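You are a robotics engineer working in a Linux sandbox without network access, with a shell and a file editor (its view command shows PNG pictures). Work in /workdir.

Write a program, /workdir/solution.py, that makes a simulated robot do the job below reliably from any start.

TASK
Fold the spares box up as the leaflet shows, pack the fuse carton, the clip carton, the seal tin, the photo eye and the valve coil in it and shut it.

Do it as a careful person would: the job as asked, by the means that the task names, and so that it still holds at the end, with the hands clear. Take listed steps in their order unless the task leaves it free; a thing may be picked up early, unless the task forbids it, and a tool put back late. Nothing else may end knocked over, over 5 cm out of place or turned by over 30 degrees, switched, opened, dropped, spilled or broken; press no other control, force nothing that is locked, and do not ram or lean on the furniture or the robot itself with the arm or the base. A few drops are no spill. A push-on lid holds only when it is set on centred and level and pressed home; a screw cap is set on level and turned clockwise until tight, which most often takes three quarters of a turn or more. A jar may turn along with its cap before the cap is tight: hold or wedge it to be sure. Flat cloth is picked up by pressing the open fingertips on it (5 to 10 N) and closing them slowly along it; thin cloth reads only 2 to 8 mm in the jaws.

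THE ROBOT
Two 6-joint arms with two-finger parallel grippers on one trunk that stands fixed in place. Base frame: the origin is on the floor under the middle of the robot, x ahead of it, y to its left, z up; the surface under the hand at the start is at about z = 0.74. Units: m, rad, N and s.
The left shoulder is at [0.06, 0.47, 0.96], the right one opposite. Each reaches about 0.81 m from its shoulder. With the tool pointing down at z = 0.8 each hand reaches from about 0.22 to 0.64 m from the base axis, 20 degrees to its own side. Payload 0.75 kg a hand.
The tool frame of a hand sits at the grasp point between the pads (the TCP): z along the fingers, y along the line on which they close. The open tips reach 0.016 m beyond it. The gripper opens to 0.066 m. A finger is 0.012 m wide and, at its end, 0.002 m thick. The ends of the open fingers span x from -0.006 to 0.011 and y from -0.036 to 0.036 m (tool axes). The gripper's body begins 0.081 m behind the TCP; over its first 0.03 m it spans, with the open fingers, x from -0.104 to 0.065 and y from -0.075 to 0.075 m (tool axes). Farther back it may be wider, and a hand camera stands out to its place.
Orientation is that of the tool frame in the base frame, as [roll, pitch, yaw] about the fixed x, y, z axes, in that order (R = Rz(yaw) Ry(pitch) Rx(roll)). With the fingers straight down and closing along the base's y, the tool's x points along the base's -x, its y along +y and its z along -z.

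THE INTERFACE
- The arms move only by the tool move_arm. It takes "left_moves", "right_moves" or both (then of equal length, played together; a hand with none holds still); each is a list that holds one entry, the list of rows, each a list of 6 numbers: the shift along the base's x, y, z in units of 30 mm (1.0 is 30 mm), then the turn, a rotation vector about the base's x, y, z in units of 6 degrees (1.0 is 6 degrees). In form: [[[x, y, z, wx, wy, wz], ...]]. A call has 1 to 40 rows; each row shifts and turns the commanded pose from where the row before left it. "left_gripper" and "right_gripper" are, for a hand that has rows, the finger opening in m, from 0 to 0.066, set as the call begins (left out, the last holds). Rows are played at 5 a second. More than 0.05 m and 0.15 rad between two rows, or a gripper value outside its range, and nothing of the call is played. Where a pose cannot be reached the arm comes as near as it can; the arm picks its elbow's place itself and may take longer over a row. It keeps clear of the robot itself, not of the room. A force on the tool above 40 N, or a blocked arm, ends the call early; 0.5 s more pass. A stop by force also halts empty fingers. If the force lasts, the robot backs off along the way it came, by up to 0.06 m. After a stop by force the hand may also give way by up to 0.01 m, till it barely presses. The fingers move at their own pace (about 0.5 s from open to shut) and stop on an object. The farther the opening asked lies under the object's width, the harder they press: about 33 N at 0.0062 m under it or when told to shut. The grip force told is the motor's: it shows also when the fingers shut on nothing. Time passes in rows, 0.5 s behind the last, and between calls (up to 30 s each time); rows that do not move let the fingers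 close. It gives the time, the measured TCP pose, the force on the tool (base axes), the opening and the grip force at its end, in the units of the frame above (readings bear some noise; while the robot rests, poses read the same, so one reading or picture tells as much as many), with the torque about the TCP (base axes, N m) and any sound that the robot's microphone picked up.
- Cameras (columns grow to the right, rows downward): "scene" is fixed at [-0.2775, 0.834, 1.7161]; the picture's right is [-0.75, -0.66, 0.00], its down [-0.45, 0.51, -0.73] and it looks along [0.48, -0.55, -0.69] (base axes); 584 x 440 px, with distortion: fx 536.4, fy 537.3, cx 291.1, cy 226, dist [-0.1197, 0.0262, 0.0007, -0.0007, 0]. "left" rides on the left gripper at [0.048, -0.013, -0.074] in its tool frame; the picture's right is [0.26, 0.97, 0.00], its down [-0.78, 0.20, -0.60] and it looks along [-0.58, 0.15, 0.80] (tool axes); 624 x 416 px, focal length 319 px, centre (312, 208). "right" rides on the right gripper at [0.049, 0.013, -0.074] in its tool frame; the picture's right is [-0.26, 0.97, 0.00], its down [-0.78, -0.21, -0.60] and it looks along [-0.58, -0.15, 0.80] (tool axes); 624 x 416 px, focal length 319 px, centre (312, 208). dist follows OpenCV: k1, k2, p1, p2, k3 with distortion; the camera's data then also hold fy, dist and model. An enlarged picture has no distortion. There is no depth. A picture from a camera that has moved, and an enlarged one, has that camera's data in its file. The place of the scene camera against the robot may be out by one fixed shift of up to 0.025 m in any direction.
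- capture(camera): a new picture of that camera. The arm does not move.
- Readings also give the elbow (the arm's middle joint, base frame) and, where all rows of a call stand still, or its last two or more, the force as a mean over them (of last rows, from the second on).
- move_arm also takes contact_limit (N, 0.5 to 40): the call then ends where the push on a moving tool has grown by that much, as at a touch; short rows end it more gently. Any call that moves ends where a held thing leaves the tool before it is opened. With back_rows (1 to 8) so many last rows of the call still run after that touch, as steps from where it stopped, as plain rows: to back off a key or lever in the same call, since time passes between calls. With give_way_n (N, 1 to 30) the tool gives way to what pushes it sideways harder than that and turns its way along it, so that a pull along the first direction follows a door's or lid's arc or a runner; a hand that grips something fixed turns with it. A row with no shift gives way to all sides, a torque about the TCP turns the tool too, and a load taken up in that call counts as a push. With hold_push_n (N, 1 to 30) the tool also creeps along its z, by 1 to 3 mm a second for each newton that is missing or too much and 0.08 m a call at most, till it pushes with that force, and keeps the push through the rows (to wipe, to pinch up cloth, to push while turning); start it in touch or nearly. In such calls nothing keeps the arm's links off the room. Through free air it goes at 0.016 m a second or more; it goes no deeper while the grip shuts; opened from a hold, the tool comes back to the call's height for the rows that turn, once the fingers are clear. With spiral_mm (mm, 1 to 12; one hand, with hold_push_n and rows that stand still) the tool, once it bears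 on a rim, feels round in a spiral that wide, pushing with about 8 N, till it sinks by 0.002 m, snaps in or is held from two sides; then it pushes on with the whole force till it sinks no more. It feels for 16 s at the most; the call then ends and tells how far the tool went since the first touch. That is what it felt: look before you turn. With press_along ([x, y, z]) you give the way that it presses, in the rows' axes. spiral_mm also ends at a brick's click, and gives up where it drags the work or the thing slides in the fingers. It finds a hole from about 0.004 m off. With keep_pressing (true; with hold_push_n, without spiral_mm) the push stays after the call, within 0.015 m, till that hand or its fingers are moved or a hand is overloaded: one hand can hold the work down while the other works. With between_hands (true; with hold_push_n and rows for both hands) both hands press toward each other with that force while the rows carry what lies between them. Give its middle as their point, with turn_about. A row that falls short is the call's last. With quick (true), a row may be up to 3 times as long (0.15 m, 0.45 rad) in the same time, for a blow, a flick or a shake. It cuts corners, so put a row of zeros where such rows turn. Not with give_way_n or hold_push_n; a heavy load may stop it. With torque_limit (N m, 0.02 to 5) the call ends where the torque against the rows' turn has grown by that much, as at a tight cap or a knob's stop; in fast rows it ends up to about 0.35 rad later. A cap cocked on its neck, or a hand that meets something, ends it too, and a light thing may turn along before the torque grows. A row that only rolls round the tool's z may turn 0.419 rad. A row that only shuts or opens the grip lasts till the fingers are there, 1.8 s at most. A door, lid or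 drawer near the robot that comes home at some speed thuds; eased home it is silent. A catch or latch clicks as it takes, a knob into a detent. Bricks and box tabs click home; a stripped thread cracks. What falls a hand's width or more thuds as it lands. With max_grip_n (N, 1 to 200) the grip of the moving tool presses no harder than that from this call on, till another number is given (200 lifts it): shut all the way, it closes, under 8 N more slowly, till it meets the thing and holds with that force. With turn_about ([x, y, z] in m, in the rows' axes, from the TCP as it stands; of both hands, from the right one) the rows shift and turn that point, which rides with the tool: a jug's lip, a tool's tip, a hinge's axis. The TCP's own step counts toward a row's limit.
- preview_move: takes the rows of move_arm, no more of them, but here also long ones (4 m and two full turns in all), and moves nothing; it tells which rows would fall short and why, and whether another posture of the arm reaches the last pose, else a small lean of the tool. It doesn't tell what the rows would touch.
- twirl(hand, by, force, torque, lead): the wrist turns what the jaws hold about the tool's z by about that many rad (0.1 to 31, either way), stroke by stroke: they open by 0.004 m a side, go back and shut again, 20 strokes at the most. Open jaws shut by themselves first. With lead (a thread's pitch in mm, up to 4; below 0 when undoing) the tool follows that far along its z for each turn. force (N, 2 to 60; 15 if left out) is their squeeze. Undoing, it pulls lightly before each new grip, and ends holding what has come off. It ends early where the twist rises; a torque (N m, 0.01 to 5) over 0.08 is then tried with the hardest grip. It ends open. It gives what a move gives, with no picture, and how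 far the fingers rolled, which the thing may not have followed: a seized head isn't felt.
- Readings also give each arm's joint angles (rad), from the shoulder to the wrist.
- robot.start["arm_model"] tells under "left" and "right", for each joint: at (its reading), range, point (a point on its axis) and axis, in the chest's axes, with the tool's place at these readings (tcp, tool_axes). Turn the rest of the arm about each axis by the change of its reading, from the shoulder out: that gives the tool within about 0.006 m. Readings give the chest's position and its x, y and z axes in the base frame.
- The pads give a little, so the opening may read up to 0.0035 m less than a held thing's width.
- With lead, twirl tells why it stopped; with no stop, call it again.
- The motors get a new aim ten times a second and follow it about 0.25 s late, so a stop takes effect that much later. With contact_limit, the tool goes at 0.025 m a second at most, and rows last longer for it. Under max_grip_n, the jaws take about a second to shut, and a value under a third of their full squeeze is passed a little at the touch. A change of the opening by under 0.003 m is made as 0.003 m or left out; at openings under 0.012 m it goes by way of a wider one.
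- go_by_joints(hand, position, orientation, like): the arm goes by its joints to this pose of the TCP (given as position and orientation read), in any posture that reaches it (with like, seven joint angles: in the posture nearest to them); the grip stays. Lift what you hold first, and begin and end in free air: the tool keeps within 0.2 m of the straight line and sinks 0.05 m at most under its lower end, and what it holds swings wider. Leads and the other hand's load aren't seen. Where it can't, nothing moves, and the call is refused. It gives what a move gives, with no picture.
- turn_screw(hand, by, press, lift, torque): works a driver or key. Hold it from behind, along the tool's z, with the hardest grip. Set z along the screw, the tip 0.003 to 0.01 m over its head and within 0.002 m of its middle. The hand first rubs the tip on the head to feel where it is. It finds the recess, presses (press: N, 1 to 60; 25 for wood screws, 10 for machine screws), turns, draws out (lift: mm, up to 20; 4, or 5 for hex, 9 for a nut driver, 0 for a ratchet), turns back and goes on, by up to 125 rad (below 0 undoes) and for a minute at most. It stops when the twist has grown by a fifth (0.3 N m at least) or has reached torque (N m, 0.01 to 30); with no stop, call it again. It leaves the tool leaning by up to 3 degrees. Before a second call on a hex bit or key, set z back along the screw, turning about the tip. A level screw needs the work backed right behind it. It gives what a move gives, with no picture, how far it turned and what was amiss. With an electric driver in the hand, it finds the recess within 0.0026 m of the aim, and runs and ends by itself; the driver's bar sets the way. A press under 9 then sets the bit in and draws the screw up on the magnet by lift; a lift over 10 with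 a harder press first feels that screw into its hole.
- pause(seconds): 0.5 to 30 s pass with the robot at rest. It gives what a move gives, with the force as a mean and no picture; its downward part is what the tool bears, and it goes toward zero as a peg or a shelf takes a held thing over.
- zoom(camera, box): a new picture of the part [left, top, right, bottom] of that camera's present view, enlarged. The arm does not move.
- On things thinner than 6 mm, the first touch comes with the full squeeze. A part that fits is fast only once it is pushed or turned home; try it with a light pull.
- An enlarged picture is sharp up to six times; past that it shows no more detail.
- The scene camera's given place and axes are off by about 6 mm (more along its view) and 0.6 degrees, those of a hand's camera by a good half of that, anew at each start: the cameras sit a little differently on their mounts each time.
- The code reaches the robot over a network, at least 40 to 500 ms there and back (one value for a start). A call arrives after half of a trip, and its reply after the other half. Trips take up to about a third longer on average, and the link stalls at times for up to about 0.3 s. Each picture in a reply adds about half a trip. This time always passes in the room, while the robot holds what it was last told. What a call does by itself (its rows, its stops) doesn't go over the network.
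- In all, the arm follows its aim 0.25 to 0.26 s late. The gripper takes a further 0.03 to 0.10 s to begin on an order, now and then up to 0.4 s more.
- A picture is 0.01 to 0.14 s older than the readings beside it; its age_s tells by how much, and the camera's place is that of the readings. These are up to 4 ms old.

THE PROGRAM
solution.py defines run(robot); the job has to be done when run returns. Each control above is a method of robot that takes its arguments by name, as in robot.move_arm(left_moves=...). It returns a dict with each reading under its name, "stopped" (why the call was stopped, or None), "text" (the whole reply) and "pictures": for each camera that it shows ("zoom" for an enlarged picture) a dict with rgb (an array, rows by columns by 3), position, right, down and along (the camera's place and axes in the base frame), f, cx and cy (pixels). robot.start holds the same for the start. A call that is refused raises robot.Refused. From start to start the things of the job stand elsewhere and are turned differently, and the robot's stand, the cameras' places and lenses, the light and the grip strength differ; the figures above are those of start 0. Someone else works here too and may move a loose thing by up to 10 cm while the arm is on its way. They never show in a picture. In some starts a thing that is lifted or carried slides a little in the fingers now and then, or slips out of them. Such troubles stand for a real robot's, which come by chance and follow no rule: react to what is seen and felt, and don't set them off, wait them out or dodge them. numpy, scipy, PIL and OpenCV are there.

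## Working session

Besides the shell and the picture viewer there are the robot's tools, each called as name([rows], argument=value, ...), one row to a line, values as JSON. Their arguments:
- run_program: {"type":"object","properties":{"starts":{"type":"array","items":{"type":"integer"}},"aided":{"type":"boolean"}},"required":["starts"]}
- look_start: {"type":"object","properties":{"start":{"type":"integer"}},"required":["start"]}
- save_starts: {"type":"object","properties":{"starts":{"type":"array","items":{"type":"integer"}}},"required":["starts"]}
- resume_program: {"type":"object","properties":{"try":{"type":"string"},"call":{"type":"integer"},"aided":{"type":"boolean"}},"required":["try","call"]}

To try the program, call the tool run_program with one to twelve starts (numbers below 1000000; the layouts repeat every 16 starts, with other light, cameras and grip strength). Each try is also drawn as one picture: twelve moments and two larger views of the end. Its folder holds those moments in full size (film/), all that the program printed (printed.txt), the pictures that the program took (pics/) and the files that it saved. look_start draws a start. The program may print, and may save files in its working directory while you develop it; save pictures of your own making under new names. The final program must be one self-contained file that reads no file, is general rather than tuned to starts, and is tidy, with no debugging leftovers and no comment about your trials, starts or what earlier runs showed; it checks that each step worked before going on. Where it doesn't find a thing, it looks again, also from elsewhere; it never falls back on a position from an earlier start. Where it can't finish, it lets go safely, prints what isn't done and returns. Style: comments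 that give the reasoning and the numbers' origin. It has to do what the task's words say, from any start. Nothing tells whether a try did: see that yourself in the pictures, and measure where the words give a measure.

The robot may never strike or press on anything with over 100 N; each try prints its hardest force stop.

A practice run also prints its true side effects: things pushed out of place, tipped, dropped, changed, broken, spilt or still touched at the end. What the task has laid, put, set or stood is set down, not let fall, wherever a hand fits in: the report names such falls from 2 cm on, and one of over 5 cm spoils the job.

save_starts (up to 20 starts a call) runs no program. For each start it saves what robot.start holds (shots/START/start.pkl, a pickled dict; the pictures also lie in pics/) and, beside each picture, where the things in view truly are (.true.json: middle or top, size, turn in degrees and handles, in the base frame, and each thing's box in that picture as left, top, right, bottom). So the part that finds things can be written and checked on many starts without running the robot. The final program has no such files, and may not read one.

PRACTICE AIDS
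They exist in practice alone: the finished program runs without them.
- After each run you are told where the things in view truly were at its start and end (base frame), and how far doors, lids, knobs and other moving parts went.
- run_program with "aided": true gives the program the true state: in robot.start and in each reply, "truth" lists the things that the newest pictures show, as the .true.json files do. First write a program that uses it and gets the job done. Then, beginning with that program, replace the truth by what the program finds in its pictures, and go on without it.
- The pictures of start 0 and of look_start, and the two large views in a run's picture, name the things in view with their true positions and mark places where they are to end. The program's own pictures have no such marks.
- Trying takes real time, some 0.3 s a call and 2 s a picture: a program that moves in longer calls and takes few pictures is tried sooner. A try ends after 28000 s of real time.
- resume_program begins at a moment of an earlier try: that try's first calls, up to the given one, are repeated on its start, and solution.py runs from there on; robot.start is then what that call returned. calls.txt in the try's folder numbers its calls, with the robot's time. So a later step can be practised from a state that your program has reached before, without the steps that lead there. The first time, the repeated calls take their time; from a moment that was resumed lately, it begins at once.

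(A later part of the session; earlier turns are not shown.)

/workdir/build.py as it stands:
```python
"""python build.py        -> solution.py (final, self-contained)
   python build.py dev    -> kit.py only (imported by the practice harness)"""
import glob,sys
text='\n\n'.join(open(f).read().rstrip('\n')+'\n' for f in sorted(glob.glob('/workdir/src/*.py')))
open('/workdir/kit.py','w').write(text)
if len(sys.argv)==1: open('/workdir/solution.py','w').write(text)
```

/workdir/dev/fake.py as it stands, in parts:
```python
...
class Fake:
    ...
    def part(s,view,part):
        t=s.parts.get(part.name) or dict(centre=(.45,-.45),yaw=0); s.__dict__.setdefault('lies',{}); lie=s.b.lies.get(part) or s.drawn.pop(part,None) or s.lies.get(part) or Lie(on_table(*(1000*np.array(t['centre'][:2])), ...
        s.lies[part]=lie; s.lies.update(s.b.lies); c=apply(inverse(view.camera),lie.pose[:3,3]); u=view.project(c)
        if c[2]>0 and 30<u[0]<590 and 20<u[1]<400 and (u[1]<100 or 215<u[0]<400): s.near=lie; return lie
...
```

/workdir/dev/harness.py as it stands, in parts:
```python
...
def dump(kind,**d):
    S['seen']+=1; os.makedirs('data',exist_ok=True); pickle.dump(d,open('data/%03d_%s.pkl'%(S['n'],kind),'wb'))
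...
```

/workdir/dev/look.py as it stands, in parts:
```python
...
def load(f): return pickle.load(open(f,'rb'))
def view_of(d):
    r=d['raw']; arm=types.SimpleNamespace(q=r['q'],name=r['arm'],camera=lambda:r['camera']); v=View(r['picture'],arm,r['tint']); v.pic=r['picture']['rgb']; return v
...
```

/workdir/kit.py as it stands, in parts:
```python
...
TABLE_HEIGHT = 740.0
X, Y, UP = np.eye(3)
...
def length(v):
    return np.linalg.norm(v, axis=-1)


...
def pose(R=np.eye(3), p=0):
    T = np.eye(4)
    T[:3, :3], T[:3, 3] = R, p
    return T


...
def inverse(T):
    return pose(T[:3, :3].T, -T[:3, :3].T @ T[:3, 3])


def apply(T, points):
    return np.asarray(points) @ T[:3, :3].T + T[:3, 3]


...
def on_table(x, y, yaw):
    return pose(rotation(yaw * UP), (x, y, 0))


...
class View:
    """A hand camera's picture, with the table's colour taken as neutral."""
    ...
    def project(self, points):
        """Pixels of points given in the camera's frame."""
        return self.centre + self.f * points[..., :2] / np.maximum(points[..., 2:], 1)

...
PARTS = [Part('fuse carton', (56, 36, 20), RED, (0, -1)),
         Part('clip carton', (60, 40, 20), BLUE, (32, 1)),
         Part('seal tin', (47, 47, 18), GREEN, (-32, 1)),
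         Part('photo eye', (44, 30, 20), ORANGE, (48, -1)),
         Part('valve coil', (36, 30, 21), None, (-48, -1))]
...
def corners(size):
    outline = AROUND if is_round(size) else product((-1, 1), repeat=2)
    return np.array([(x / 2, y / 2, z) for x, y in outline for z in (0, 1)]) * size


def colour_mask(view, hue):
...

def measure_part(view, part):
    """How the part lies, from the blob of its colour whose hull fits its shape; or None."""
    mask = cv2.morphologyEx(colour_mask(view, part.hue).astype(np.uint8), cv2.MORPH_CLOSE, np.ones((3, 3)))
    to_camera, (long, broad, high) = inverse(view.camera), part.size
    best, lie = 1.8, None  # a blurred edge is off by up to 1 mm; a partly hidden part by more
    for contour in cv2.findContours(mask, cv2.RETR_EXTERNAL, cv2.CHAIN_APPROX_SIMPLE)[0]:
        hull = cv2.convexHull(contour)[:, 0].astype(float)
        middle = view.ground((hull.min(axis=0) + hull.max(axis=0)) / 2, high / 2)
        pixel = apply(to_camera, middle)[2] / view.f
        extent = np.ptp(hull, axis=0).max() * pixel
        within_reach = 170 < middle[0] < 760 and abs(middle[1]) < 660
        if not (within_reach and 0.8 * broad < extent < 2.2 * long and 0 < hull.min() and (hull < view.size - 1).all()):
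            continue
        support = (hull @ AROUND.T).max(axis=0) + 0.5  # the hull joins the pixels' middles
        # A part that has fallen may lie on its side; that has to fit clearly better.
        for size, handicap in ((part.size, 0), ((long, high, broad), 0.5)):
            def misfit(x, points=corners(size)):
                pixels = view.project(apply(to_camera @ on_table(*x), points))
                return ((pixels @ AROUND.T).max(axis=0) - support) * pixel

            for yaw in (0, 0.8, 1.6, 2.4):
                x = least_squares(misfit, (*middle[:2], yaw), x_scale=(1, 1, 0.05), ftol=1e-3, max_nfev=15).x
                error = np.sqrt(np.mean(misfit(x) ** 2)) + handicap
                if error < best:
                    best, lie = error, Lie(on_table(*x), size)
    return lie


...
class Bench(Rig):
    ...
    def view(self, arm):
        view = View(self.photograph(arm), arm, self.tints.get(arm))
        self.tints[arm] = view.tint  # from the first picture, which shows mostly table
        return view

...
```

View /tmp/a.png

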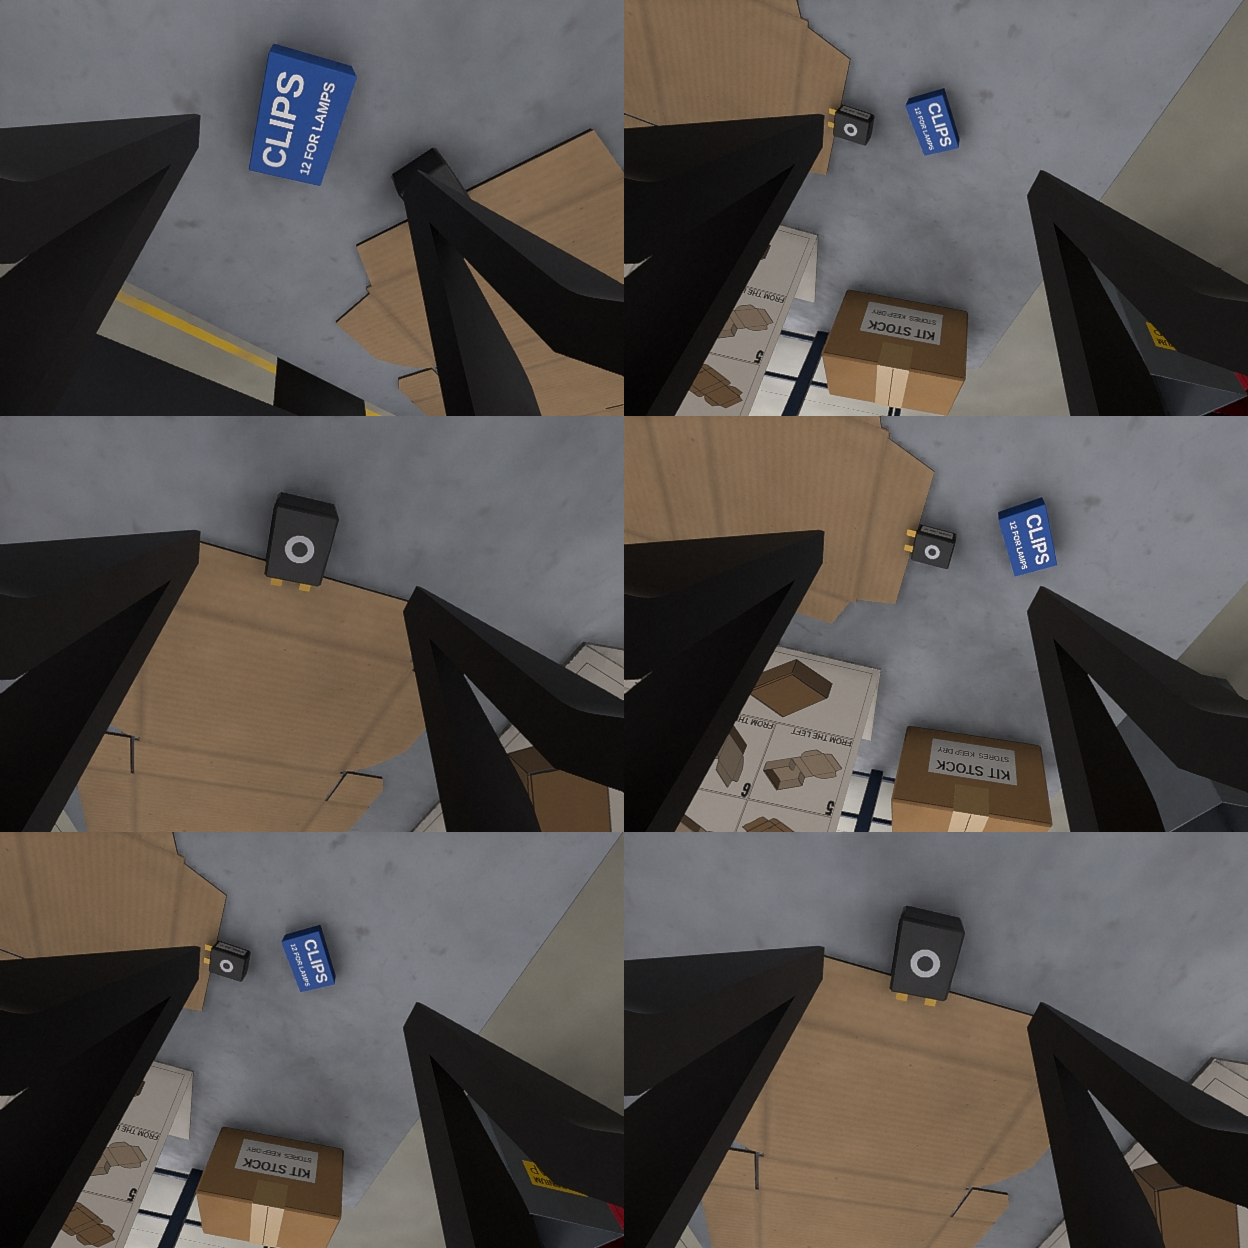

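```bash
cd /workdir && cat dev/parts.py; cat dev/v.py; cat runs/077_start44/pics/123_left.json; cat dev/sol.sh; cat dev/harness.py
```

```text
"""fit errors of every part in saved views: python dev/parts.py RUN"""
import sys; sys.path.insert(0,'/workdir')
from dev.look import *
import collections
R=collections.defaultdict(list)
for f in sorted(sum([glob.glob('runs/%s*/data/*view.pkl'%r) for r in sys.argv[1:]],[])):
    d=load(f)
    if d['step']=='find the blank': continue
    v=view_of(d)
    for p in PARTS:
        t=d['truth'].get(p.name)
        if not t or t['tilt']>5: continue
        T=on_table(*(1000*np.array(t['centre'][:2])+d['gauge'][:2]),np.radians(t['yaw'])); P=apply(inverse(v.camera)@T,corners(p.size)); u=v.project(P)
        if (u<3).any() or (u>v.size-3).any(): continue
        m=cv2.morphologyEx(colour_mask(v,p.hue).astype(np.uint8),cv2.MORPH_CLOSE,np.ones((3,3))); hull=cv2.convexHull(u.astype(np.float32))
        k=np.zeros_like(m); cv2.fillConvexPoly(k,hull.astype(np.int32),1); n,lab=cv2.connectedComponents(m); ids=np.bincount(lab[k>0],minlength=2)[1:]
        if ids.max()==0: continue
        pts=np.argwhere(lab==1+ids.argmax())[:,::-1].astype(float); sup=(pts@AROUND.T).max(0)+.5; px=P[:,2].mean()/v.f
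        def mis(x): return ((v.project(apply(inverse(v.camera)@on_table(*x[:3]),corners(p.size)/p.size*x[3:]))@AROUND.T).max(0)-sup)*px
        x0=np.r_[T[:2,3],np.radians(t['yaw'])]; a=least_squares(lambda x:mis(np.r_[x,p.size]),x0,x_scale=(1,1,.05)); b=least_squares(mis,np.r_[a.x,p.size],x_scale=(1,1,.05,1,1,1))
        ra,rb=np.sqrt(np.mean(a.fun**2)),np.sqrt(np.mean(b.fun**2))
        if rb<1.2: R[p.name].append(np.r_[px,ra,rb,b.x[3:],apply(inverse(T),np.r_[a.x[:2],0])[:2],measure_part(v,p) is not None])
for n,r in R.items(): r=np.array(r); print(n,len(r),'px,rms,rms free,size,offset,found: median',np.median(r,0).round(1),'found',r[:,-1].mean().round(2),'max rms',r[:,1].max().round(1))
"""show saved views (with optional mask of hue): python dev/v.py RUN n1,n2 [hue] """
import sys; sys.path.insert(0,'/workdir')
from dev.look import *
ims=[]
for n in sys.argv[2].split(','):
    d=load(glob.glob('runs/%s*/data/%03d_view.pkl'%(sys.argv[1],int(n)))[0]); v=view_of(d); ims.append(draw(v,label=n))
    if len(sys.argv)>3:
        m=colour_mask(v,eval(sys.argv[3])); im=ims[-1]//2; im[m]=(0,255,255); ims.append(im)
sheet(ims,2 if len(ims)<5 else 3,1 if len(ims)<5 else .8)
{"position": [0.4196, 0.4119, 0.9119], "right": [0.9894, 0.1408, -0.0364], "down": [0.1346, -0.792, 0.5956], "along": [0.055, -0.5941, -0.8025], "f": 319.2, "cx": 312.0, "cy": 208.0, "age_s": 0.05}#!/bin/bash
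# dev/sol.sh "args of practise"
cd /workdir; python build.py dev
cat > solution.py <<F
import sys; sys.path.insert(0,'/workdir')
from dev.harness import *
def run(robot): practise(robot,$1)
F
"""practice harness: solution.py = 'from dev.harness import *; def run(robot): practise(robot, ...)'"""
import copy,sys,os,pickle,time,traceback,gzip; sys.path.insert(0,'/workdir')
import numpy as np, kit
from kit import *
np.set_printoptions(linewidth=220,suppress=True,legacy='1.25')
S=dict(every={},bench=None,n=0,last={},shown={},oracle=False,gauge=np.zeros(3),seen=0,scene=True,step='')
class Counter:
    def __init__(s,robot): s._r=robot; s.start=robot.start; s.Refused=robot.Refused
    def __getattr__(s,k):
        f=getattr(s._r,k)
        def g(**kw):
            if S['n']>S.get('cap',1e9): S['cap']=1e9; raise RuntimeError('call cap')
            S['n']+=1; r=f(**kw); S['last']=r; S['every'].update(truth(r)); log_call(k,kw,r); return r
        return g
def log(*a):
    with open('log.txt','a') as f: print(*a,file=f)
def truth(r=None): return {t['name'].replace('spares box ','').replace('spares box','base'):t for t in (r or S['last']).get('truth',[])}
def true_name(n,hand):
    for u,w in ((NEAR,'near'),(FAR,'far')):
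        if n.startswith(w): return ('left' if u*hand<0 else 'right')+n[len(w):].replace('wing','lid wing')
    return 'lid flap' if n=='flap' else n
def true_angles(hand,t): return {n:t[true_name(n,hand)]['now'] for n in HINGES if true_name(n,hand) in t}
def true_place(box,t):
    A=[];B=[]
    for n,p in (('front wall',(0,-END_Y)),('back wall',(0,END_Y)),('near side',(-SIDE_X,0)),('far side',(SIDE_X,0))):
        if true_name(n,box.hand) in t: A.append((p[0]*box.hand,p[1])); B.append(1000*np.array(t[true_name(n,box.hand)]['pivot'][:2]))
    if len(A)<2: return None
    A=np.array(A);B=np.array(B); a=A-A.mean(0); b=B-B.mean(0)
    y=np.arctan2((a[:,0]*b[:,1]-a[:,1]*b[:,0]).sum(),(a*b).sum()); y=box.place[2]+wrapped(y-box.place[2])
    return np.r_[B.mean(0)-rotation(y*UP)[:2,:2]@A.mean(0),y]
def short(n): return n.replace('far wing','fwg').replace('near wing','nwg') if 'wing' in n else ''.join(w[0] for w in n.split()) if ' ' in n else n
def log_call(kind,kw,r):
    b=S['bench']
    if b is None or kind in('capture','zoom'): return
    st=[f.name+':%d'%f.lineno for f in traceback.extract_stack() if f.filename.endswith('kit.py') and f.name not in('send','order','play','note','go','squeeze','pause','until','step','<lambda>','settle')]
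    if kind=='pause' and st and st[-1].startswith('photo'): return
    out='%d %.0fs %s'%(S['n'],r.get('clock',0),'>'.join(st[-2:]))+(' pause' if kind=='pause' else '')
    for a in b.arms:
        if a.name+'_moves' in kw:
            a=copy.copy(a); a.read(r); T=a.tool(); tips=apply(T,[low_corner(T[:3,:3])+k*a.width/2*Y for k in ((1,-1) if a.width>3 else (0,))])
            if b.box: tips=apply(inverse(b.box.frame()),tips)
            out+=' | %s %s e%.1f w%.0f/%.0f F%s'%(a.name[0],tips.ravel().round().astype(int).tolist(),length(difference(T,a.aimed())[:3]),a.width,r.get(a.name+'_grip_force',0),a.force.round().astype(int).tolist())
    if b.box:
        t=truth(r); now={short(n):round(v) for n,v in true_angles(b.box.hand,t).items()}
        if 'base' in t: now['B']=(*(np.array(t['base']['centre'])*1000).round().astype(int).tolist(),int(t['base']['yaw']),t['base']['tilt'])
        out+=' '+' '.join('%s=%s'%(k,v) for k,v in now.items() if S['shown'].get(k,0)!=v); S['shown'].update(now)
    log(out.replace(', ',','),r.get('heard') or '',('STOP '+r['stopped'][:70]) if r.get('stopped') else '')
def scene(b):
    t={**S['every'],**truth()}
    if S['scene'] and 'truth' in S['last']: t={**t,**truth(b.robot.capture(camera='scene'))}
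    return t
def zoom(b,p=(0,0,30),size=200):
    pic=S['scene_pic']; C=np.stack([pic['right'],pic['down'],pic['along']],1); c=C.T@((b.box.point(p)+TABLE_HEIGHT*UP)/1000-pic['position'])
    u,v=pic['f']*c[:2]/c[2]+(pic['cx'],pic['cy']); h=size/1000*pic['f']/c[2]
    b.robot.zoom(camera='scene',box=[int(max(0,u-h)),int(max(0,v-h*.75)),int(min(583,u+h)),int(min(439,v+h*.75))])
def dump(kind,**d):
    S['seen']+=1; os.makedirs('data',exist_ok=True); pickle.dump(d,open('data/%03d_%s.pkl'%(S['n'],kind),'wb'))
_init=View.__init__
def init(s,picture,arm,tint=None):
    _init(s,picture,arm,tint); s.raw=dict(picture=picture,camera=s.camera,tint=s.tint,arm=arm.name,q=s.q,errors=arm.errors); s.t=truth(); s.n=S['n']
    if type(S['robot']).__name__!='Fake': dump('view',raw=s.raw,truth=s.t,gauge=S['gauge'],step=S['step'],box=S['bench'].box)
View.__init__=init
_mb=kit.measure_box
def mb(view,box,unsure=()):
    if type(S['robot']).__name__=='Fake': return box
    found=_mb(view,box,unsure); t=scene(S['bench']); true=None
    if t:
        p=true_place(box,t); true=box.changed(true_angles(box.hand,t),None if p is None else p+S['gauge'])
    dump('box',view=view.n,box=box,unsure=list(unsure),true=true,found=found)
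    f=found or box; names=[n for n in HINGES if n in unsure or (true and abs(f.angles[n]-true.angles[n])>3)]
    log('  SEE',view.n,'ok' if found else 'NONE',(f.place*[1,1,57.3]).round(1),'err',((f.place-true.place)*[1,1,57.3]).round(1) if true else '',' '.join('%s %.0f'%(n,f.angles[n])+('(%.0f)'%true.angles[n] if true else '') for n in names))
    if S['oracle'] and true:
        true.angles={n:(v if abs(v)>0.8 else 0.0) for n,v in true.angles.items()}; return true
    return found
kit.measure_box=mb
_mp=kit.measure_part
def mp(view,part):
    if type(S['robot']).__name__=='Fake': return S['robot'].part(view,part)
    lie=_mp(view,part); t=view.t.get(part.name)
    if lie:
        e=''
        if t: e='err %s yaw %.0f'%((lie.pose[:2,3]-1000*np.array(t['centre'][:2])-S['gauge'][:2]).round(1),np.degrees(wrapped(2*(np.arctan2(lie.pose[1,0],lie.pose[0,0])-np.radians(t['yaw'])))/2))
        log('  PART',view.n,part.name,lie.pose[:2,3].round(),lie.size if lie.size!=part.size else '',e)
    return lie
kit.measure_part=mp
_sb=kit.sight_blank
def sb(view,box):
    if type(S['robot']).__name__=='Fake': return Sighting(view.arm,view.q,inverse(on_table(*S['robot'].place))@view.camera,np.eye(6)*1e-8,1-abs(box.hand-Box(S['robot'].place).hand)/2)
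    s=_sb(view,box); log('  BLANK',view.n,'share %.2f'%s.share,box.place.round(2)); return s
kit.sight_blank=sb
_tr=Trouble.__init__
def tri(s,*a):
    _tr(s,*a); log('  TROUBLE',a,[f.name+':%d'%f.lineno for f in traceback.extract_stack() if f.filename.endswith('kit.py')][-4:])
Trouble.__init__=tri
_send=Rig.send
def send(b,*a):
    r=_send(b,*a)
    if r=='by force': log('  SILENT STOP')
    return r
Rig.send=send
_see=Bench.see
def see(b,*a,**k):
    _see(b,*a,**k)
    if type(S['robot']).__name__!='Fake': checkpoint(b,'c%d'%S['n'],quiet=True)
Bench.see=see
def checkpoint(b,name,quiet=False):
    rb=b.robot; b.robot=None; pickle.dump((b,{k:S[k] for k in('n','gauge','scene_pic','shown')}),open('%s.ckpt'%name,'wb')); b.robot=rb; quiet or log('CKPT',name,'call',S['n'])
def begin(robot,resume=None,oracle=False,scene=True):
    S.update(robot=robot,oracle=oracle,scene=scene)
    if isinstance(resume,list):
        def off(c):
            b,d=pickle.load(open('/workdir/runs/%s/%s.ckpt'%c,'rb')); return sum(abs(a.q-np.array(robot.start[a.name+'_joint angles'])[JOINTS]).sum() for a in b.arms)
        resume=min(resume,key=off); print('resume',resume,round(off(resume),3))
    if resume:
        b,d=pickle.load(open('/workdir/runs/%s/%s.ckpt'%resume,'rb')); S.update(d); b.robot=Counter(robot)
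    else: b=Bench(Counter(robot)); S['scene_pic']={k:v for k,v in robot.start['pictures']['scene'].items() if k!='rgb'}
    S['bench']=b
    for a in b.arms: a.__dict__.setdefault('push',-18*UP*a.load.any()); a.__dict__.setdefault('grip',0); a.__dict__.setdefault('cargo',0)
    if type(robot).__name__=='Fake': robot.adopt(b)
    return b
def practise(robot,resume=None,first=0,last=99,oracle=False,scene=True,skip=(),cap=200):
    b=begin(robot,resume,oracle,scene); done=[]; T0=time.time()
    for k,(what,step,*args) in enumerate(STEPS):
        if k<first or k>last or k in skip: continue
        log('=====',k,what); S['step']=what; n=S['n']; S['cap']=n+cap; t0=time.time()
        try: step(b,*args)
        except Trouble as t:
            print('FAILED',k,what,t); break
        except Exception:
            print('CRASH',k,what,traceback.format_exc()[-700:]); break
        if k==0 and 'truth' in S['last']:
            p=true_place(b.box,{**S['every'],**globals()['scene'](b)}); S['gauge']=np.zeros(3) if p is None else b.box.place-p; log('gauge',S['gauge'].round(3),[a.errors.round(3) for a in b.arms])
        checkpoint(b,k+1); done.append('%d:%d'%(k,S['n']-n))
    S['cap']=1e9; print('real %.0f s'%(time.time()-T0),'calls',' '.join(done),'total',S['n'])
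    if last==99:
        b.let_go()
        for a in b.arms: b.park(a)
        b.pause(10)
    if b.box: zoom(b)
    return b
def number():
    import re; m=re.search(r'start(\d+)',os.getcwd()); return int(m.group(1)) if m else 0
def tricks(drop=None,spring=False):
    """provoke the rare cases: a part falls into the box, the lid springs open"""
    if drop is not None:
        _s=Rig.settle
        def settle(b,arm,within,*a):
            if arm.cargo and within==4 and S['step']=='pack the '+PARTS[drop].name and not S.get('dropped'):
                S['dropped']=1; log('  TRICK drop'); b.squeeze(arm,OPEN,200); b.squeeze(arm,0,12)
            _s(b,arm,within,*a)
        Rig.settle=settle
    if spring:
        _t=kit.tuck_flap
        def tuck(b,front,back):
            kit.tuck_flap=_t; log('  TRICK spring'); b.pins.clear()
            b.play({back:[back.aim]+back.line(backed(back.aimed(),60),8)},{back:OPEN})
            b.play({front:[front.aim]*2+front.line(backed(lifted(front.aimed(),3),70),10)})
        kit.tuck_flap=tuck
```

```bash
cd /workdir && cat src/f_bench.py
```

```text
# --------------------------------------------------------------------------------- the bench

MIDDLE_X = 375.0  # both arms reach all of the box here, and the hands clear the robot's platform
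PIN_FORCE = 18.0  # more than the crease's moment asks, yet safely under the robot's force stop


def finger_pose(box, tip, z, closing, width, camera):
    """One fingertip at tip and the other that far along the closing line; all in box axes."""
    closing = unit(box.along(closing))
    x = cross(closing, box.along(z))
    R = tool_axes(cross(x, closing), x * np.sign(x @ box.along(camera)))
    return tip_at(box.point(tip) + closing * width / 2, R)


def leaning_pose(box, arm, tip, z, closing, width, camera, toward, least=0):
    """The same, with the wrist leant about the closing line as far as the arm's reach asks."""
    def at(lean):
        return finger_pose(box, tip, unit(z) * cosd(lean) - toward * sind(lean), closing, width, camera)

    leans = np.arange(least, 46, 5)
    return at(np.interp(20 - REACH, [-arm.span(at(lean)) for lean in leans], leans))


def grip_pose(box, tip, z, camera):
    """The middle between the fingertips at tip; all in box axes."""
    R = tool_axes(box.along(z), box.along(camera))
    return pose(R, box.point(tip) - R @ TIP)


def pressing_pose(arm, point, tilt, swing=0, roll=0):
    """Shut fingertips on the point, the wrist tilted toward the shoulder, the camera toward the robot."""
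    away = rotation(swing * UP) @ unit((point - arm.shoulder) * (1, 1, 0))
    R = tool_axes(away * sind(tilt) - UP * cosd(tilt), arm.side * cross(away, UP))
    return tip_at(point, R @ rotation(arm.side * roll * UP))


def roomiest_press(arm, points, shift, obstacles):
    """The pose to press on one of the points that keeps clearest of the obstacles; or None.

    It also has to be within reach once it is shifted so far.
    """
    best, chosen = -10, None  # the hand's shape errs on the large side
    for point, tilt, swing, roll in product(points, range(8, 49, 8), (0, -0.5, 0.5), np.arange(8) * np.pi / 4):
        T = pressing_pose(arm, point, tilt, swing, roll)
        margin = min(apply(T, BODY_POINTS)[:, 2].min(), clearance(T, 0, obstacles) - 5)
        for there in (T, shifted(T, shift)):
            ease = arm.ease(there, PIN_FORCE) if margin > best else 0
            margin = min(margin, ease) if ease > 0 else -99
        if margin > best:
            best, chosen = margin, T
    return chosen


def viewing_pose(arm, target, heading, slant, distance):
    """The target shows 15 degrees above the picture's middle, where no finger hides it."""
    sight = heading * sind(slant) - UP * cosd(slant)
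    R = tool_axes(sight, -heading) @ tool_axes(arm.mount[:3, :3] @ vec(0, -sind(15), cosd(15)), X).T
    return pose(R, target - distance * sight - R @ arm.mount[:3, 3])


class Bench(Rig):
    """What is known of the box and the parts, and the moves that all steps share."""

    def __init__(self, robot):
        super().__init__(robot)
        self.box = None
        self.near_x = None  # where a panel's edge is put to be pinched from the robot's side
        self.lies = {}  # how each part lay when it was last seen
        self.tints = {}
        self.pins = {}  # for an arm that pins the box, the step that it does so for

    def arm_at(self, end):
        """The arm on the side of the box's FRONT or BACK."""
        return self.left if end * self.box.hand > 0 else self.right

    def arm_near(self, point):
        return self.left if point[1] > 0 else self.right

    def other(self, arm):
        return self.right if arm is self.left else self.left

    # ---- getting about

    def way_out(self, arm, q):
        """Up until the box is cleared, then toward the arm's own side; the wrist stays as it is."""
        start = arm.tool(q)[:3, 3]
        top = self.box.cloud()[:, 2].max() if self.box else 0
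        rise = max(0, max(120, top + 45) - start[2])
        aside = arm.side * 80 * np.clip((250 - arm.side * start[1]) / 150, 0, 1) * Y
        shares = np.linspace(0, 1, int(rise / 25) + 2)[1:] ** 1.4  # setting off gently
        shifts = [*np.outer(shares, rise * UP), rise * UP + aside / 2, rise * UP + aside]
        return [q := arm.carry(q, start + shift) for shift in shifts]

    def travel(self, arm, T, width):
        self.pins.pop(arm, None)
        goal, = arm.follow([T])
        up, down = self.way_out(arm, arm.aim), self.way_out(arm, goal)[::-1]
        path = arm.glide(up[-1], down[0]) + down[1:] + [goal]
        if arm.aimed()[2, 3] > 200:
            path = arm.glide(arm.aim, down[0]) + down[1:] + [goal]
        elif abs(width - arm.width) > 3:  # the fingers move only once they are clear
            self.play({arm: up}, take_up=False)
        else:
            path = up + path
        self.play({arm: path}, {arm: width}, take_up=False, max_grip_n=200)

    def withdraw(self, *arms):
        """Hands that are near the box go up and to their own sides."""
        near = [arm for arm in arms if arm.aimed()[2, 3] < 115 or arm.side * arm.aimed()[1, 3] < 170]
        for arm in near:
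            self.pins.pop(arm, None)
        if near:
            self.play({arm: self.way_out(arm, arm.aim) for arm in near}, take_up=False)

    def park(self, arm):
        self.travel(arm, pose(tool_axes(-UP, -X), (320, arm.side * 400, 260)), OPEN)

    def make_room(self, arm, poses):
        """Get the arm off the box and out of the way of these poses of the other hand."""
        self.withdraw(arm)
        if min(clearance(T, OPEN, hand_points(arm.aimed(), OPEN)) for T in poses) < 25:
            self.park(arm)

    def let_go(self):
        """From any state: stop pushing, loosen the fingers, back off along them, withdraw."""
        self.pins.clear()
        for arm in self.arms:
            if arm.tool()[2, 3] < 200:
                self.relax(arm)
                loose = {arm: arm.width + 8} if arm.width > 1 else None
                away = arm.carry(arm.q, backed(arm.tool(), 40)[:3, 3])
                self.play({arm: [arm.q] * 2 + arm.glide(arm.q, away)}, loose, {arm: np.zeros(3)}, max_grip_n=200)
        self.withdraw(*self.arms)

    # ---- looking

    def view(self, arm):
        view = View(self.photograph(arm), arm, self.tints.get(arm))
        self.tints[arm] = view.tint  # from the first picture, which shows mostly table
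        return view

    def views(self, arm, target, heading, distance, slants=(25, 15, 5, 35, 45)):
        """Pictures of the target, each from another side."""
        other = self.other(arm)
        obstacles = np.vstack([hand_points(other.aimed(), other.width)] + ([self.box.cloud()] if self.box else []))
        for turn in (0, 0.6, -0.6, 1.2, -1.2):
            for slant in slants:
                T = viewing_pose(arm, target, rotation(turn * UP) @ heading, slant, distance)
                if T[0, 3] > 215 and arm.ease(T) > 0 and clearance(T, OPEN, obstacles) > 25:
                    self.travel(arm, T, OPEN)
                    yield self.view(arm)
                    break

    def see(self, end, y, expected=None, **how):
        """Measure the box about that y, with the arm at that end. expected: creases just worked."""
        arm, expected, before = self.arm_at(end), expected or {}, self.box
        self.box = box = before.changed(expected)

        def guesses(view):
            shapes = (box, before)[:1 + bool(expected)]  # it may have sprung back, or slid instead of folding
            yield from shapes
            for shape in shapes:
                for place in search_box(view, shape, box.place[2] + np.radians(np.arange(-40, 41, 5)))[:2]:
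                    yield shape.changed(place=place)

        for view in self.views(arm, box.point((0, y, 20)), -arm.side * Y, 320, **how):
            for guess in guesses(view):
                if found := measure_box(view, guess, expected):
                    self.box = found
                    return
        raise Trouble('the box is not to be made out')

    def find_blank(self):
        for arm, x, y in ((self.left, 420, 30), (self.right, 420, -30), (self.left, 420, 200), (self.right, 420, -200)):
            for view in self.views(arm, vec(x, y, 0), X, 400):
                # The blank looks much the same end for end, so both ways round are tried.
                boxes = [Box(search_box(view, Box((x, y, 0)), np.radians(np.arange(start, start + 180, 5)))[0])
                         for start in (-90, 90)]
                sighting, box = max(((sight_blank(view, box), box) for box in boxes), key=lambda s: s[0].share)
                if sighting.share > GOOD_SHARE:
                    self.box = box
                    return sighting
            self.park(arm)
        raise Trouble('the blank is not to be found')

    def calibrate(self):
        """The first arm looks again at the end, which shows whether the blank has lain still."""
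        for arm in sorted(self.arms, key=lambda arm: -arm.side * arm.tool()[1, 3]):
            self.park(arm)
            self.view(arm)
        for _ in range(3):
            sightings = [self.find_blank()]
            first, guess = sightings[0].arm, self.box.place
            for arm, number in ((first, 7), (self.other(first), 8), (first, 1)):
                for q in calibration_views(arm, self.box, number):
                    self.play({arm: arm.glide(arm.aim, q) + [q]}, take_up=False)
                    sighting = sight_blank(self.view(arm), self.box)
                    if sighting.share > GOOD_SHARE:
                        sightings.append(sighting)
                    place, misfits = adjust(self.arms, sightings, guess)
                    self.box = Box(place)
                self.park(arm)
            if len(sightings) >= 13 and sightings[-1].arm is first and misfits.max() < 8:
                # The blank was laid where the table bears it and nothing is in its way.
                self.near_x = np.clip(place[0] - 150, 255, 275)
                return
        raise Trouble('the views of the blank do not agree')

    # ---- pinning and moving the box

    def press(self, arm, T, force):
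        self.travel(arm, lifted(T, 12), 0)
        self.settle(arm, 3)
        arm.touch = TIP
        path = arm.line(lifted(T, 1), 5)
        shares = [0] * (len(path) - 1) + [0.15, 0.4, 0.7, 1]  # a push that came sooner would make it strike
        self.play({arm: path + path[-1:] * 3}, push={arm: np.outer(shares, -force * UP)})
        if length(difference(arm.tool(), T)[:3]) > 15:
            raise Trouble('a hand does not come down to press')
        if arm.trim_press():
            self.bear_down(arm, force)

    def bear_down(self, arm, force):
        for _ in range(2):
            self.play({arm: [arm.aim]}, {arm: 0}, {arm: -force * UP}, take_up=False)
            if not arm.trim_press():
                return

    def drag(self, steps, forces):
        """Pressing hands take along what they press on, in short legs, pulling harder where they lag.

        The table holds back with 0.3 of their press, and a fingertip would slip at twice that.
        The pull starts at half of it: the arms are soft, and too much would carry them far past.
        """
        pulls = {arm: 0.15 * forces[arm] * unit(poses[-1][:3, 3] - arm.aimed()[:3, 3] + 1e-6) * (1, 1, 0)
                 for arm, poses in steps.items()}
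        rows = max(map(len, steps.values()))
        for k in range(0, rows + 20, 5):
            self.play({arm: arm.follow(poses[k:k + 5] or poses[-1:]) for arm, poses in steps.items()},
                      push={arm: pulls[arm] - forces[arm] * UP for arm in steps}, take_up=k == 0)
            lags = {arm: difference(arm.tool(), arm.aimed())[:3] * (1, 1, 0) for arm in steps}
            if k + 5 >= rows and max(map(length, lags.values())) < 5:
                break
            for arm, lag in lags.items():
                arm.trim_press()
                pull = pulls[arm] + 0.7 * arm.spring(lag) * (1, 1, 0)
                pulls[arm] = pull * min(1, 0.6 * forces[arm] / length(pull))
        for arm, lag in lags.items():  # it stays where it has got to
            arm.aim = arm.carry(arm.aim, arm.aimed()[:3, 3] - lag)

    def slide(self, arm, shift, force):
        shares = np.linspace(0, 1, int(length(shift) / 10) + 2)
        self.drag({arm: [shifted(arm.aimed(), share * shift) for share in shares]}, {arm: force})

    def square(self, goal):
        """Both hands press the blank, on base and lid, and bring it to the goal."""
        start = self.box.place
        spots = {self.arm_at(FRONT): (0, -30, CARD), self.arm_at(BACK): (0, 200, CARD)}

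        def pressing(arm, share):
            point = self.box.changed(place=start + share * (goal - start)).point(spots[arm])
            tilts = np.arange(5, 61, 5)
            spans = [-arm.span(pressing_pose(arm, point, tilt)) for tilt in tilts]
            return pressing_pose(arm, point, np.interp(45 - REACH, spans, tilts))

        # A hand that hardly moves is the pivot. Pressing hard, it would brake the other.
        ways = {arm: length(difference(pressing(arm, 0), pressing(arm, 1))[:3]) + 1 for arm in spots}
        forces = {arm: 7 + 11 * way / max(ways.values()) for arm, way in ways.items()}
        for arm in self.arms:
            self.park(arm)
        for arm in spots:
            self.press(arm, pressing(arm, 0), forces[arm])
        shares = np.linspace(0, 1, int(max(ways.values()) / 8) + 3)[1:]
        self.drag({arm: [lifted(pressing(arm, share), 1) for share in shares] for arm in spots}, forces)
        self.box = self.box.changed(place=goal)
        self.withdraw(*self.arms)
        self.see(FRONT, -60)

    def squared_place(self, x, y):
        """The place at x and y, square to the robot; y counts toward the lid."""
        return vec(x, y * self.box.hand, np.pi * np.round(self.box.place[2] / np.pi))

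    def set_up(self, step, end, look_at, x, y, spots, hands, folds=(), turned=9):
        """Bring the box to x, y for the arm at that end to work on, and pin it with the other.

        hands(box) gives poses of the working hand, and folds are states of the box, that the
        pinning hand has to keep clear of.
        """
        worker, arm, goal = self.arm_at(end), self.arm_at(-end), self.squared_place(x, y)
        for _ in range(5):
            shift = self.box.changed(place=goal).point(look_at * Y) - self.box.point(look_at * Y)
            pinned = self.pins.get(arm) == step and arm.force[2] > 3
            # A pinned box may stray a little farther before it is worth the trouble.
            askew = abs(self.box.place[2] - goal[2]) > np.radians(turned + 3 * pinned)
            if pinned and not askew and length(shift) < 12:
                return
            if not pinned and not askew:
                self.pins.pop(arm, None)
                there = self.box.changed(place=self.box.place + shift)
                obstacles = np.vstack([hand_points(T, OPEN) for T in hands(there)]
                                      + [there.changed(fold).cloud() for fold in [{}, *folds]])
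                T = roomiest_press(arm, [there.point((*spot, CARD)) for spot in spots], -shift,
                                   obstacles[obstacles[:, 2] > 8][::2])
                if T is not None:
                    self.make_room(worker, [shifted(T, 120 * UP - shift), shifted(T, -shift), T])
                    self.press(arm, shifted(T, -shift), PIN_FORCE)
                    self.pins[arm] = step
            if askew or self.pins.get(arm) != step:
                self.square(goal)
                continue
            if length(shift) > 9:
                before = arm.tool()
                self.slide(arm, shift, 15)
                self.bear_down(arm, PIN_FORCE)
                self.box = self.box.changed(place=self.box.place + difference(before, arm.tool())[:3] * (1, 1, 0))
            self.see(end, look_at)
            tip = apply(inverse(self.box.frame()) @ arm.tool(), TIP)
            if length(tip[:2] - spots).min() > 18:  # the box has slid from under the fingers
                self.withdraw(arm)
        if self.pins.get(arm) != step:
            raise Trouble('the box does not come into place')

    def until(self, done, step, tries, look_again):
        """Repeat a step, which begins from whatever state it finds, until its work is done."""
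        reason = f'it is not done after {tries} tries'
        for attempt in range(tries):
            if done():
                return
            try:
                step(attempt)
            except Trouble as trouble:
                reason = str(trouble)
                self.let_go()
                look_again()
        if not done():
            raise Trouble(reason)

    def recheck(self, end, y, *names):
        """For until(): a look that takes these creases as unknown."""
        return lambda: self.see(end, y, {name: self.box.angles[name] for name in names})
```

```bash
cd /workdir && cat dev/look.py && cat > dev/pic.py <<'E'
"""View from a saved picture of an unaided run (camera as read)"""
import sys,json; sys.path.insert(0,'/workdir')
from kit import *
from PIL import Image
class A:
    q=None
    def __init__(s,T): s.T=T
    def camera(s): return s.T
def pic_view(f,tint=None):
    j=json.load(open(f.replace('.png','.json'))); j['rgb']=np.array(Image.open(f).convert('RGB'))
    T=pose(np.stack([j['right'],j['down'],j['along']],1),1000*np.array(j['position'])-TABLE_HEIGHT*UP)
    return View(j,A(T),tint)
E
python build.py dev; python - <<'E'
import sys; sys.path.insert(0,'/workdir')
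from dev.pic import *
t=pic_view('runs/077_start44/pics/007_left.png').tint
ims=[]
for n in ('123','134','127','120'):
    v=pic_view(f'runs/077_start44/pics/{n}_left.png',t)
    m=cv2.morphologyEx(colour_mask(v,None).astype(np.uint8),cv2.MORPH_CLOSE,np.ones((3,3)))
    print(n,measure_part(v,PARTS[4]))
    im=np.clip(v.rgb*120,0,255).astype(np.uint8); im[m>0]=(0,255,255); ims.append(im)
Image.fromarray(np.vstack([np.hstack(ims[:2]),np.hstack(ims[2:])])).save('/tmp/a.png')
E
```

```text
"""offline helpers for saved views"""
import sys,glob,pickle,types; sys.path.insert(0,'/workdir')
import numpy as np, kit
from kit import *
np.set_printoptions(linewidth=220,suppress=True,legacy='1.25')
def load(f): return pickle.load(open(f,'rb'))
def view_of(d):
    r=d['raw']; arm=types.SimpleNamespace(q=r['q'],name=r['arm'],camera=lambda:r['camera']); v=View(r['picture'],arm,r['tint']); v.pic=r['picture']['rgb']; return v
def draw(v,frames=None,S=1,label=''):
    im=cv2.resize((255*(v.pic/255.)**0.85).astype(np.uint8),None,fx=S,fy=S,interpolation=cv2.INTER_CUBIC)
    if frames is not None:
        e=Edges(v,frames); off,st,known=e.match(3); a=st/(1+(off/2.5)**4)
        for p,o,g,k in zip(e.pixels,e.outline,a,known):
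            c=(255,255,0) if not k else ((0,255,0) if o else (0,255,255)) if g>0.4 else ((255,0,0) if o else (255,0,255))
            cv2.circle(im,tuple(np.rint((p+.5)*S-.5).astype(int).tolist()),1,c,-1)
    cv2.putText(im,label,(4,im.shape[0]-8),0,0.55,(255,255,255),2); return im
def sheet(ims,cols,scale=1,fn='/tmp/a.png'):
    h=max(i.shape[0] for i in ims);w=max(i.shape[1] for i in ims); W=np.zeros((h*-(-len(ims)//cols),w*cols,3),np.uint8)
    for k,i in enumerate(ims): W[k//cols*h:k//cols*h+i.shape[0],k%cols*w:k%cols*w+i.shape[1]]=i
    cv2.imwrite(fn,cv2.resize(W,None,fx=scale,fy=scale,interpolation=cv2.INTER_AREA)[...,::-1])
123 None
134 None
127 Lie(pose=array([[ 6.03127892e-02, -9.98179527e-01,  0.00000000e+00,
         4.11513841e+02],
       [ 9.98179527e-01,  6.03127892e-02,  0.00000000e+00,
         3.40250055e+02],
       [ 0.00000000e+00,  0.00000000e+00,  1.00000000e+00,
         0.00000000e+00],
       [ 0.00000000e+00,  0.00000000e+00,  0.00000000e+00,
         1.00000000e+00]]), size=(36, 30, 21))
120 Lie(pose=array([[ 1.28369014e-01, -9.91726472e-01,  0.00000000e+00,
         4.09942160e+02],
       [ 9.91726472e-01,  1.28369014e-01,  0.00000000e+00,
         3.32243259e+02],
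       [ 0.00000000e+00,  0.00000000e+00,  1.00000000e+00,
         0.00000000e+00],
       [ 0.00000000e+00,  0.00000000e+00,  0.00000000e+00,
         1.00000000e+00]]), size=(36, 30, 21))
```

View /tmp/a.png

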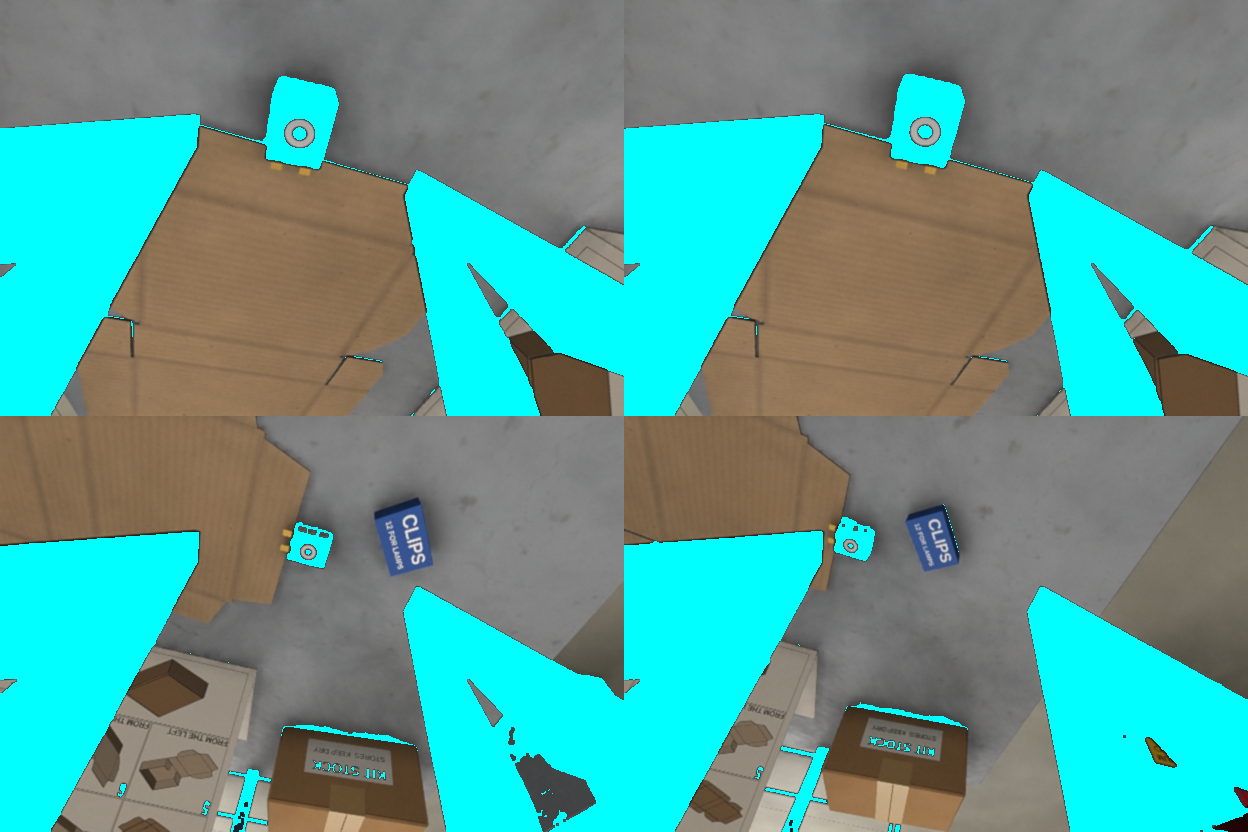

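```bash
cd /workdir && cat dev/ed.py && cat > dev/parts2.py <<'E'
"""found / error / false positives of measure_part over saved views: python dev/parts2.py RUN.. """
import sys; sys.path.insert(0,'/workdir')
from dev.look import *
import collections, multiprocessing as mp
def one(f):
    d=load(f); out=[]
    if d['step']=='find the blank': return out
    v=view_of(d)
    for p in PARTS:
        t=d['truth'].get(p.name); lie=measure_part(v,p)
        inview=False
        if t:
            T=on_table(*(1000*np.array(t['centre'][:2])+d['gauge'][:2]),np.radians(t['yaw'])); u=v.project(apply(inverse(v.camera)@T,corners(p.size)))
            inview=not((u<3).any() or (u>v.size-3).any())
        e=np.nan if not(lie and t) else length(lie.pose[:2,3]-T[:2,3])
        out.append((p.name,f,inview,lie is not None,e,bool(lie and lie.size!=p.size)))
    return out
if __name__=='__main__':
    fs=sorted(sum([glob.glob('runs/%s*/data/*view.pkl'%r) for r in sys.argv[2:]],[]))
    with mp.Pool(8) as P: R=sum(P.map(one,fs,8),[])
    pickle.dump(R,open('/tmp/%s.pkl'%sys.argv[1],'wb'))
    for p in PARTS:
        r=[x for x in R if x[0]==p.name]; e=np.array([x[4] for x in r if x[3] and x[4]==x[4]])
        print(p.name,'in view',sum(x[2] for x in r),'found',len(e),'err med/95/max',np.percentile(e,[50,95,100]).round(1),'>8mm',(e>8).sum(),'no truth',sum(x[3] and x[4]!=x[4] for x in r),'on side',sum(x[5] for x in r))
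E
nproc; ls runs/07[56]*/data/*view.pkl | wc -l; time OMP_NUM_THREADS=1 python dev/parts2.py old 076 075
```

```text
def sub(f,a,b,n=1):
    f='/workdir/src/'+[x for x in __import__('os').listdir('/workdir/src') if x.startswith(f)][0]
    s=open(f).read(); assert s.count(a)==n,(f,a,s.count(a)); open(f,'w').write(s.replace(a,b))
def between(f,a,b,new):
    f='/workdir/src/'+[x for x in __import__('os').listdir('/workdir/src') if x.startswith(f)][0]
    s=open(f).read(); i=s.index(a); j=s.index(b,i) if b else len(s); open(f,'w').write(s[:i]+new+s[j:])
2
1822
fuse carton in view 765 found 456 err med/95/max [ 2.9  8.8 15.5] >8mm 38 no truth 0 on side 0
clip carton in view 769 found 475 err med/95/max [2.7 7.  9.7] >8mm 11 no truth 0 on side 0
seal tin in view 713 found 365 err med/95/max [ 3.3  8.8 13.3] >8mm 26 no truth 0 on side 0
photo eye in view 717 found 385 err med/95/max [ 4.9 10.1 14.4] >8mm 50 no truth 0 on side 0
valve coil in view 710 found 207 err med/95/max [ 4.3  7.4 12.4] >8mm 8 no truth 0 on side 0
real	0m54.042s
user	1m30.953s
sys	0m15.165s
```

```bash
cd /workdir && python - <<'E'
from dev.ed import *
sub('e','''def measure_part(view, part):
    """How the part lies, from the blob of its colour whose hull fits its shape; or None."""
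    mask = cv2.morphologyEx(colour_mask(view, part.hue).astype(np.uint8), cv2.MORPH_CLOSE, np.ones((3, 3)))
''','''def blobs(view, hue):
    """Convex hulls of the patches of that colour.

    Shaded rims of the card are black too, and may tie a black part to other dark things. So
    those patches are also given without what is thinner than 5 and than 9 pixels.
    """
    mask = cv2.morphologyEx(colour_mask(view, hue).astype(np.uint8), cv2.MORPH_CLOSE, np.ones((3, 3)))
    for thinnest in (1, 5, 9) if hue is None else (1,):
        thick = cv2.morphologyEx(mask, cv2.MORPH_OPEN, cv2.getStructuringElement(cv2.MORPH_ELLIPSE, (thinnest,) * 2))
        for contour in cv2.findContours(thick, cv2.RETR_EXTERNAL, cv2.CHAIN_APPROX_SIMPLE)[0]:
            yield cv2.convexHull(contour)[:, 0].astype(float)


def measure_part(view, part):
    """How the part lies, from the blob of its colour whose hull fits its shape; or None."""
''')
sub('e','''    for contour in cv2.findContours(mask, cv2.RETR_EXTERNAL, cv2.CHAIN_APPROX_SIMPLE)[0]:
        hull = cv2.convexHull(contour)[:, 0].astype(float)
        middle''','''    for hull in blobs(view, part.hue):
        middle''')
E
python build.py dev; OMP_NUM_THREADS=1 python dev/parts2.py new 076 075; python - <<'E'
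import sys; sys.path.insert(0,'/workdir')
from dev.pic import *
import pickle
t=pic_view('runs/077_start44/pics/007_left.png').tint
for n in ('123','134','127','120'):
    v=pic_view(f'runs/077_start44/pics/{n}_left.png',t); l=measure_part(v,PARTS[4]); print(n,l and (l.pose[:2,3].round(1),l.size))
o=pickle.load(open('/tmp/old.pkl','rb')); n=pickle.load(open('/tmp/new.pkl','rb'))
for a,b in zip(o,n):
    if a[0]=='valve coil' and (b[5] or (b[3] and not b[4]<9) or (a[3] and abs(a[4]-b[4])>1.5)): print(a[1][5:],a[2:],b[3:])
E
```

```text
fuse carton in view 765 found 456 err med/95/max [ 2.9  8.8 15.5] >8mm 38 no truth 0 on side 0
clip carton in view 769 found 475 err med/95/max [2.7 7.  9.7] >8mm 11 no truth 0 on side 0
seal tin in view 713 found 365 err med/95/max [ 3.3  8.8 13.3] >8mm 26 no truth 0 on side 0
photo eye in view 717 found 385 err med/95/max [ 4.9 10.1 14.4] >8mm 50 no truth 0 on side 0
valve coil in view 710 found 213 err med/95/max [ 4.3  7.4 12.4] >8mm 8 no truth 0 on side 0
123 (array([416.8, 346.4]), (36, 30, 21))
134 (array([416.8, 346.4]), (36, 30, 21))
127 (array([411.5, 340.3]), (36, 30, 21))
120 (array([410.2, 332.3]), (36, 30, 21))
075_start24/data/826_view.pkl (True, True, np.float64(9.129487863893786), False) (True, np.float64(9.129487863893786), False)
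075_start30/data/986_view.pkl (True, True, np.float64(12.376480896099237), False) (True, np.float64(12.376480896099237), False)
076_start35/data/823_view.pkl (True, True, np.float64(10.11258027501554), False) (True, np.float64(10.11258027501554), False)
076_start39/data/758_view.pkl (True, True, np.float64(9.145671698088442), False) (True, np.float64(9.145671698088442), False)
```

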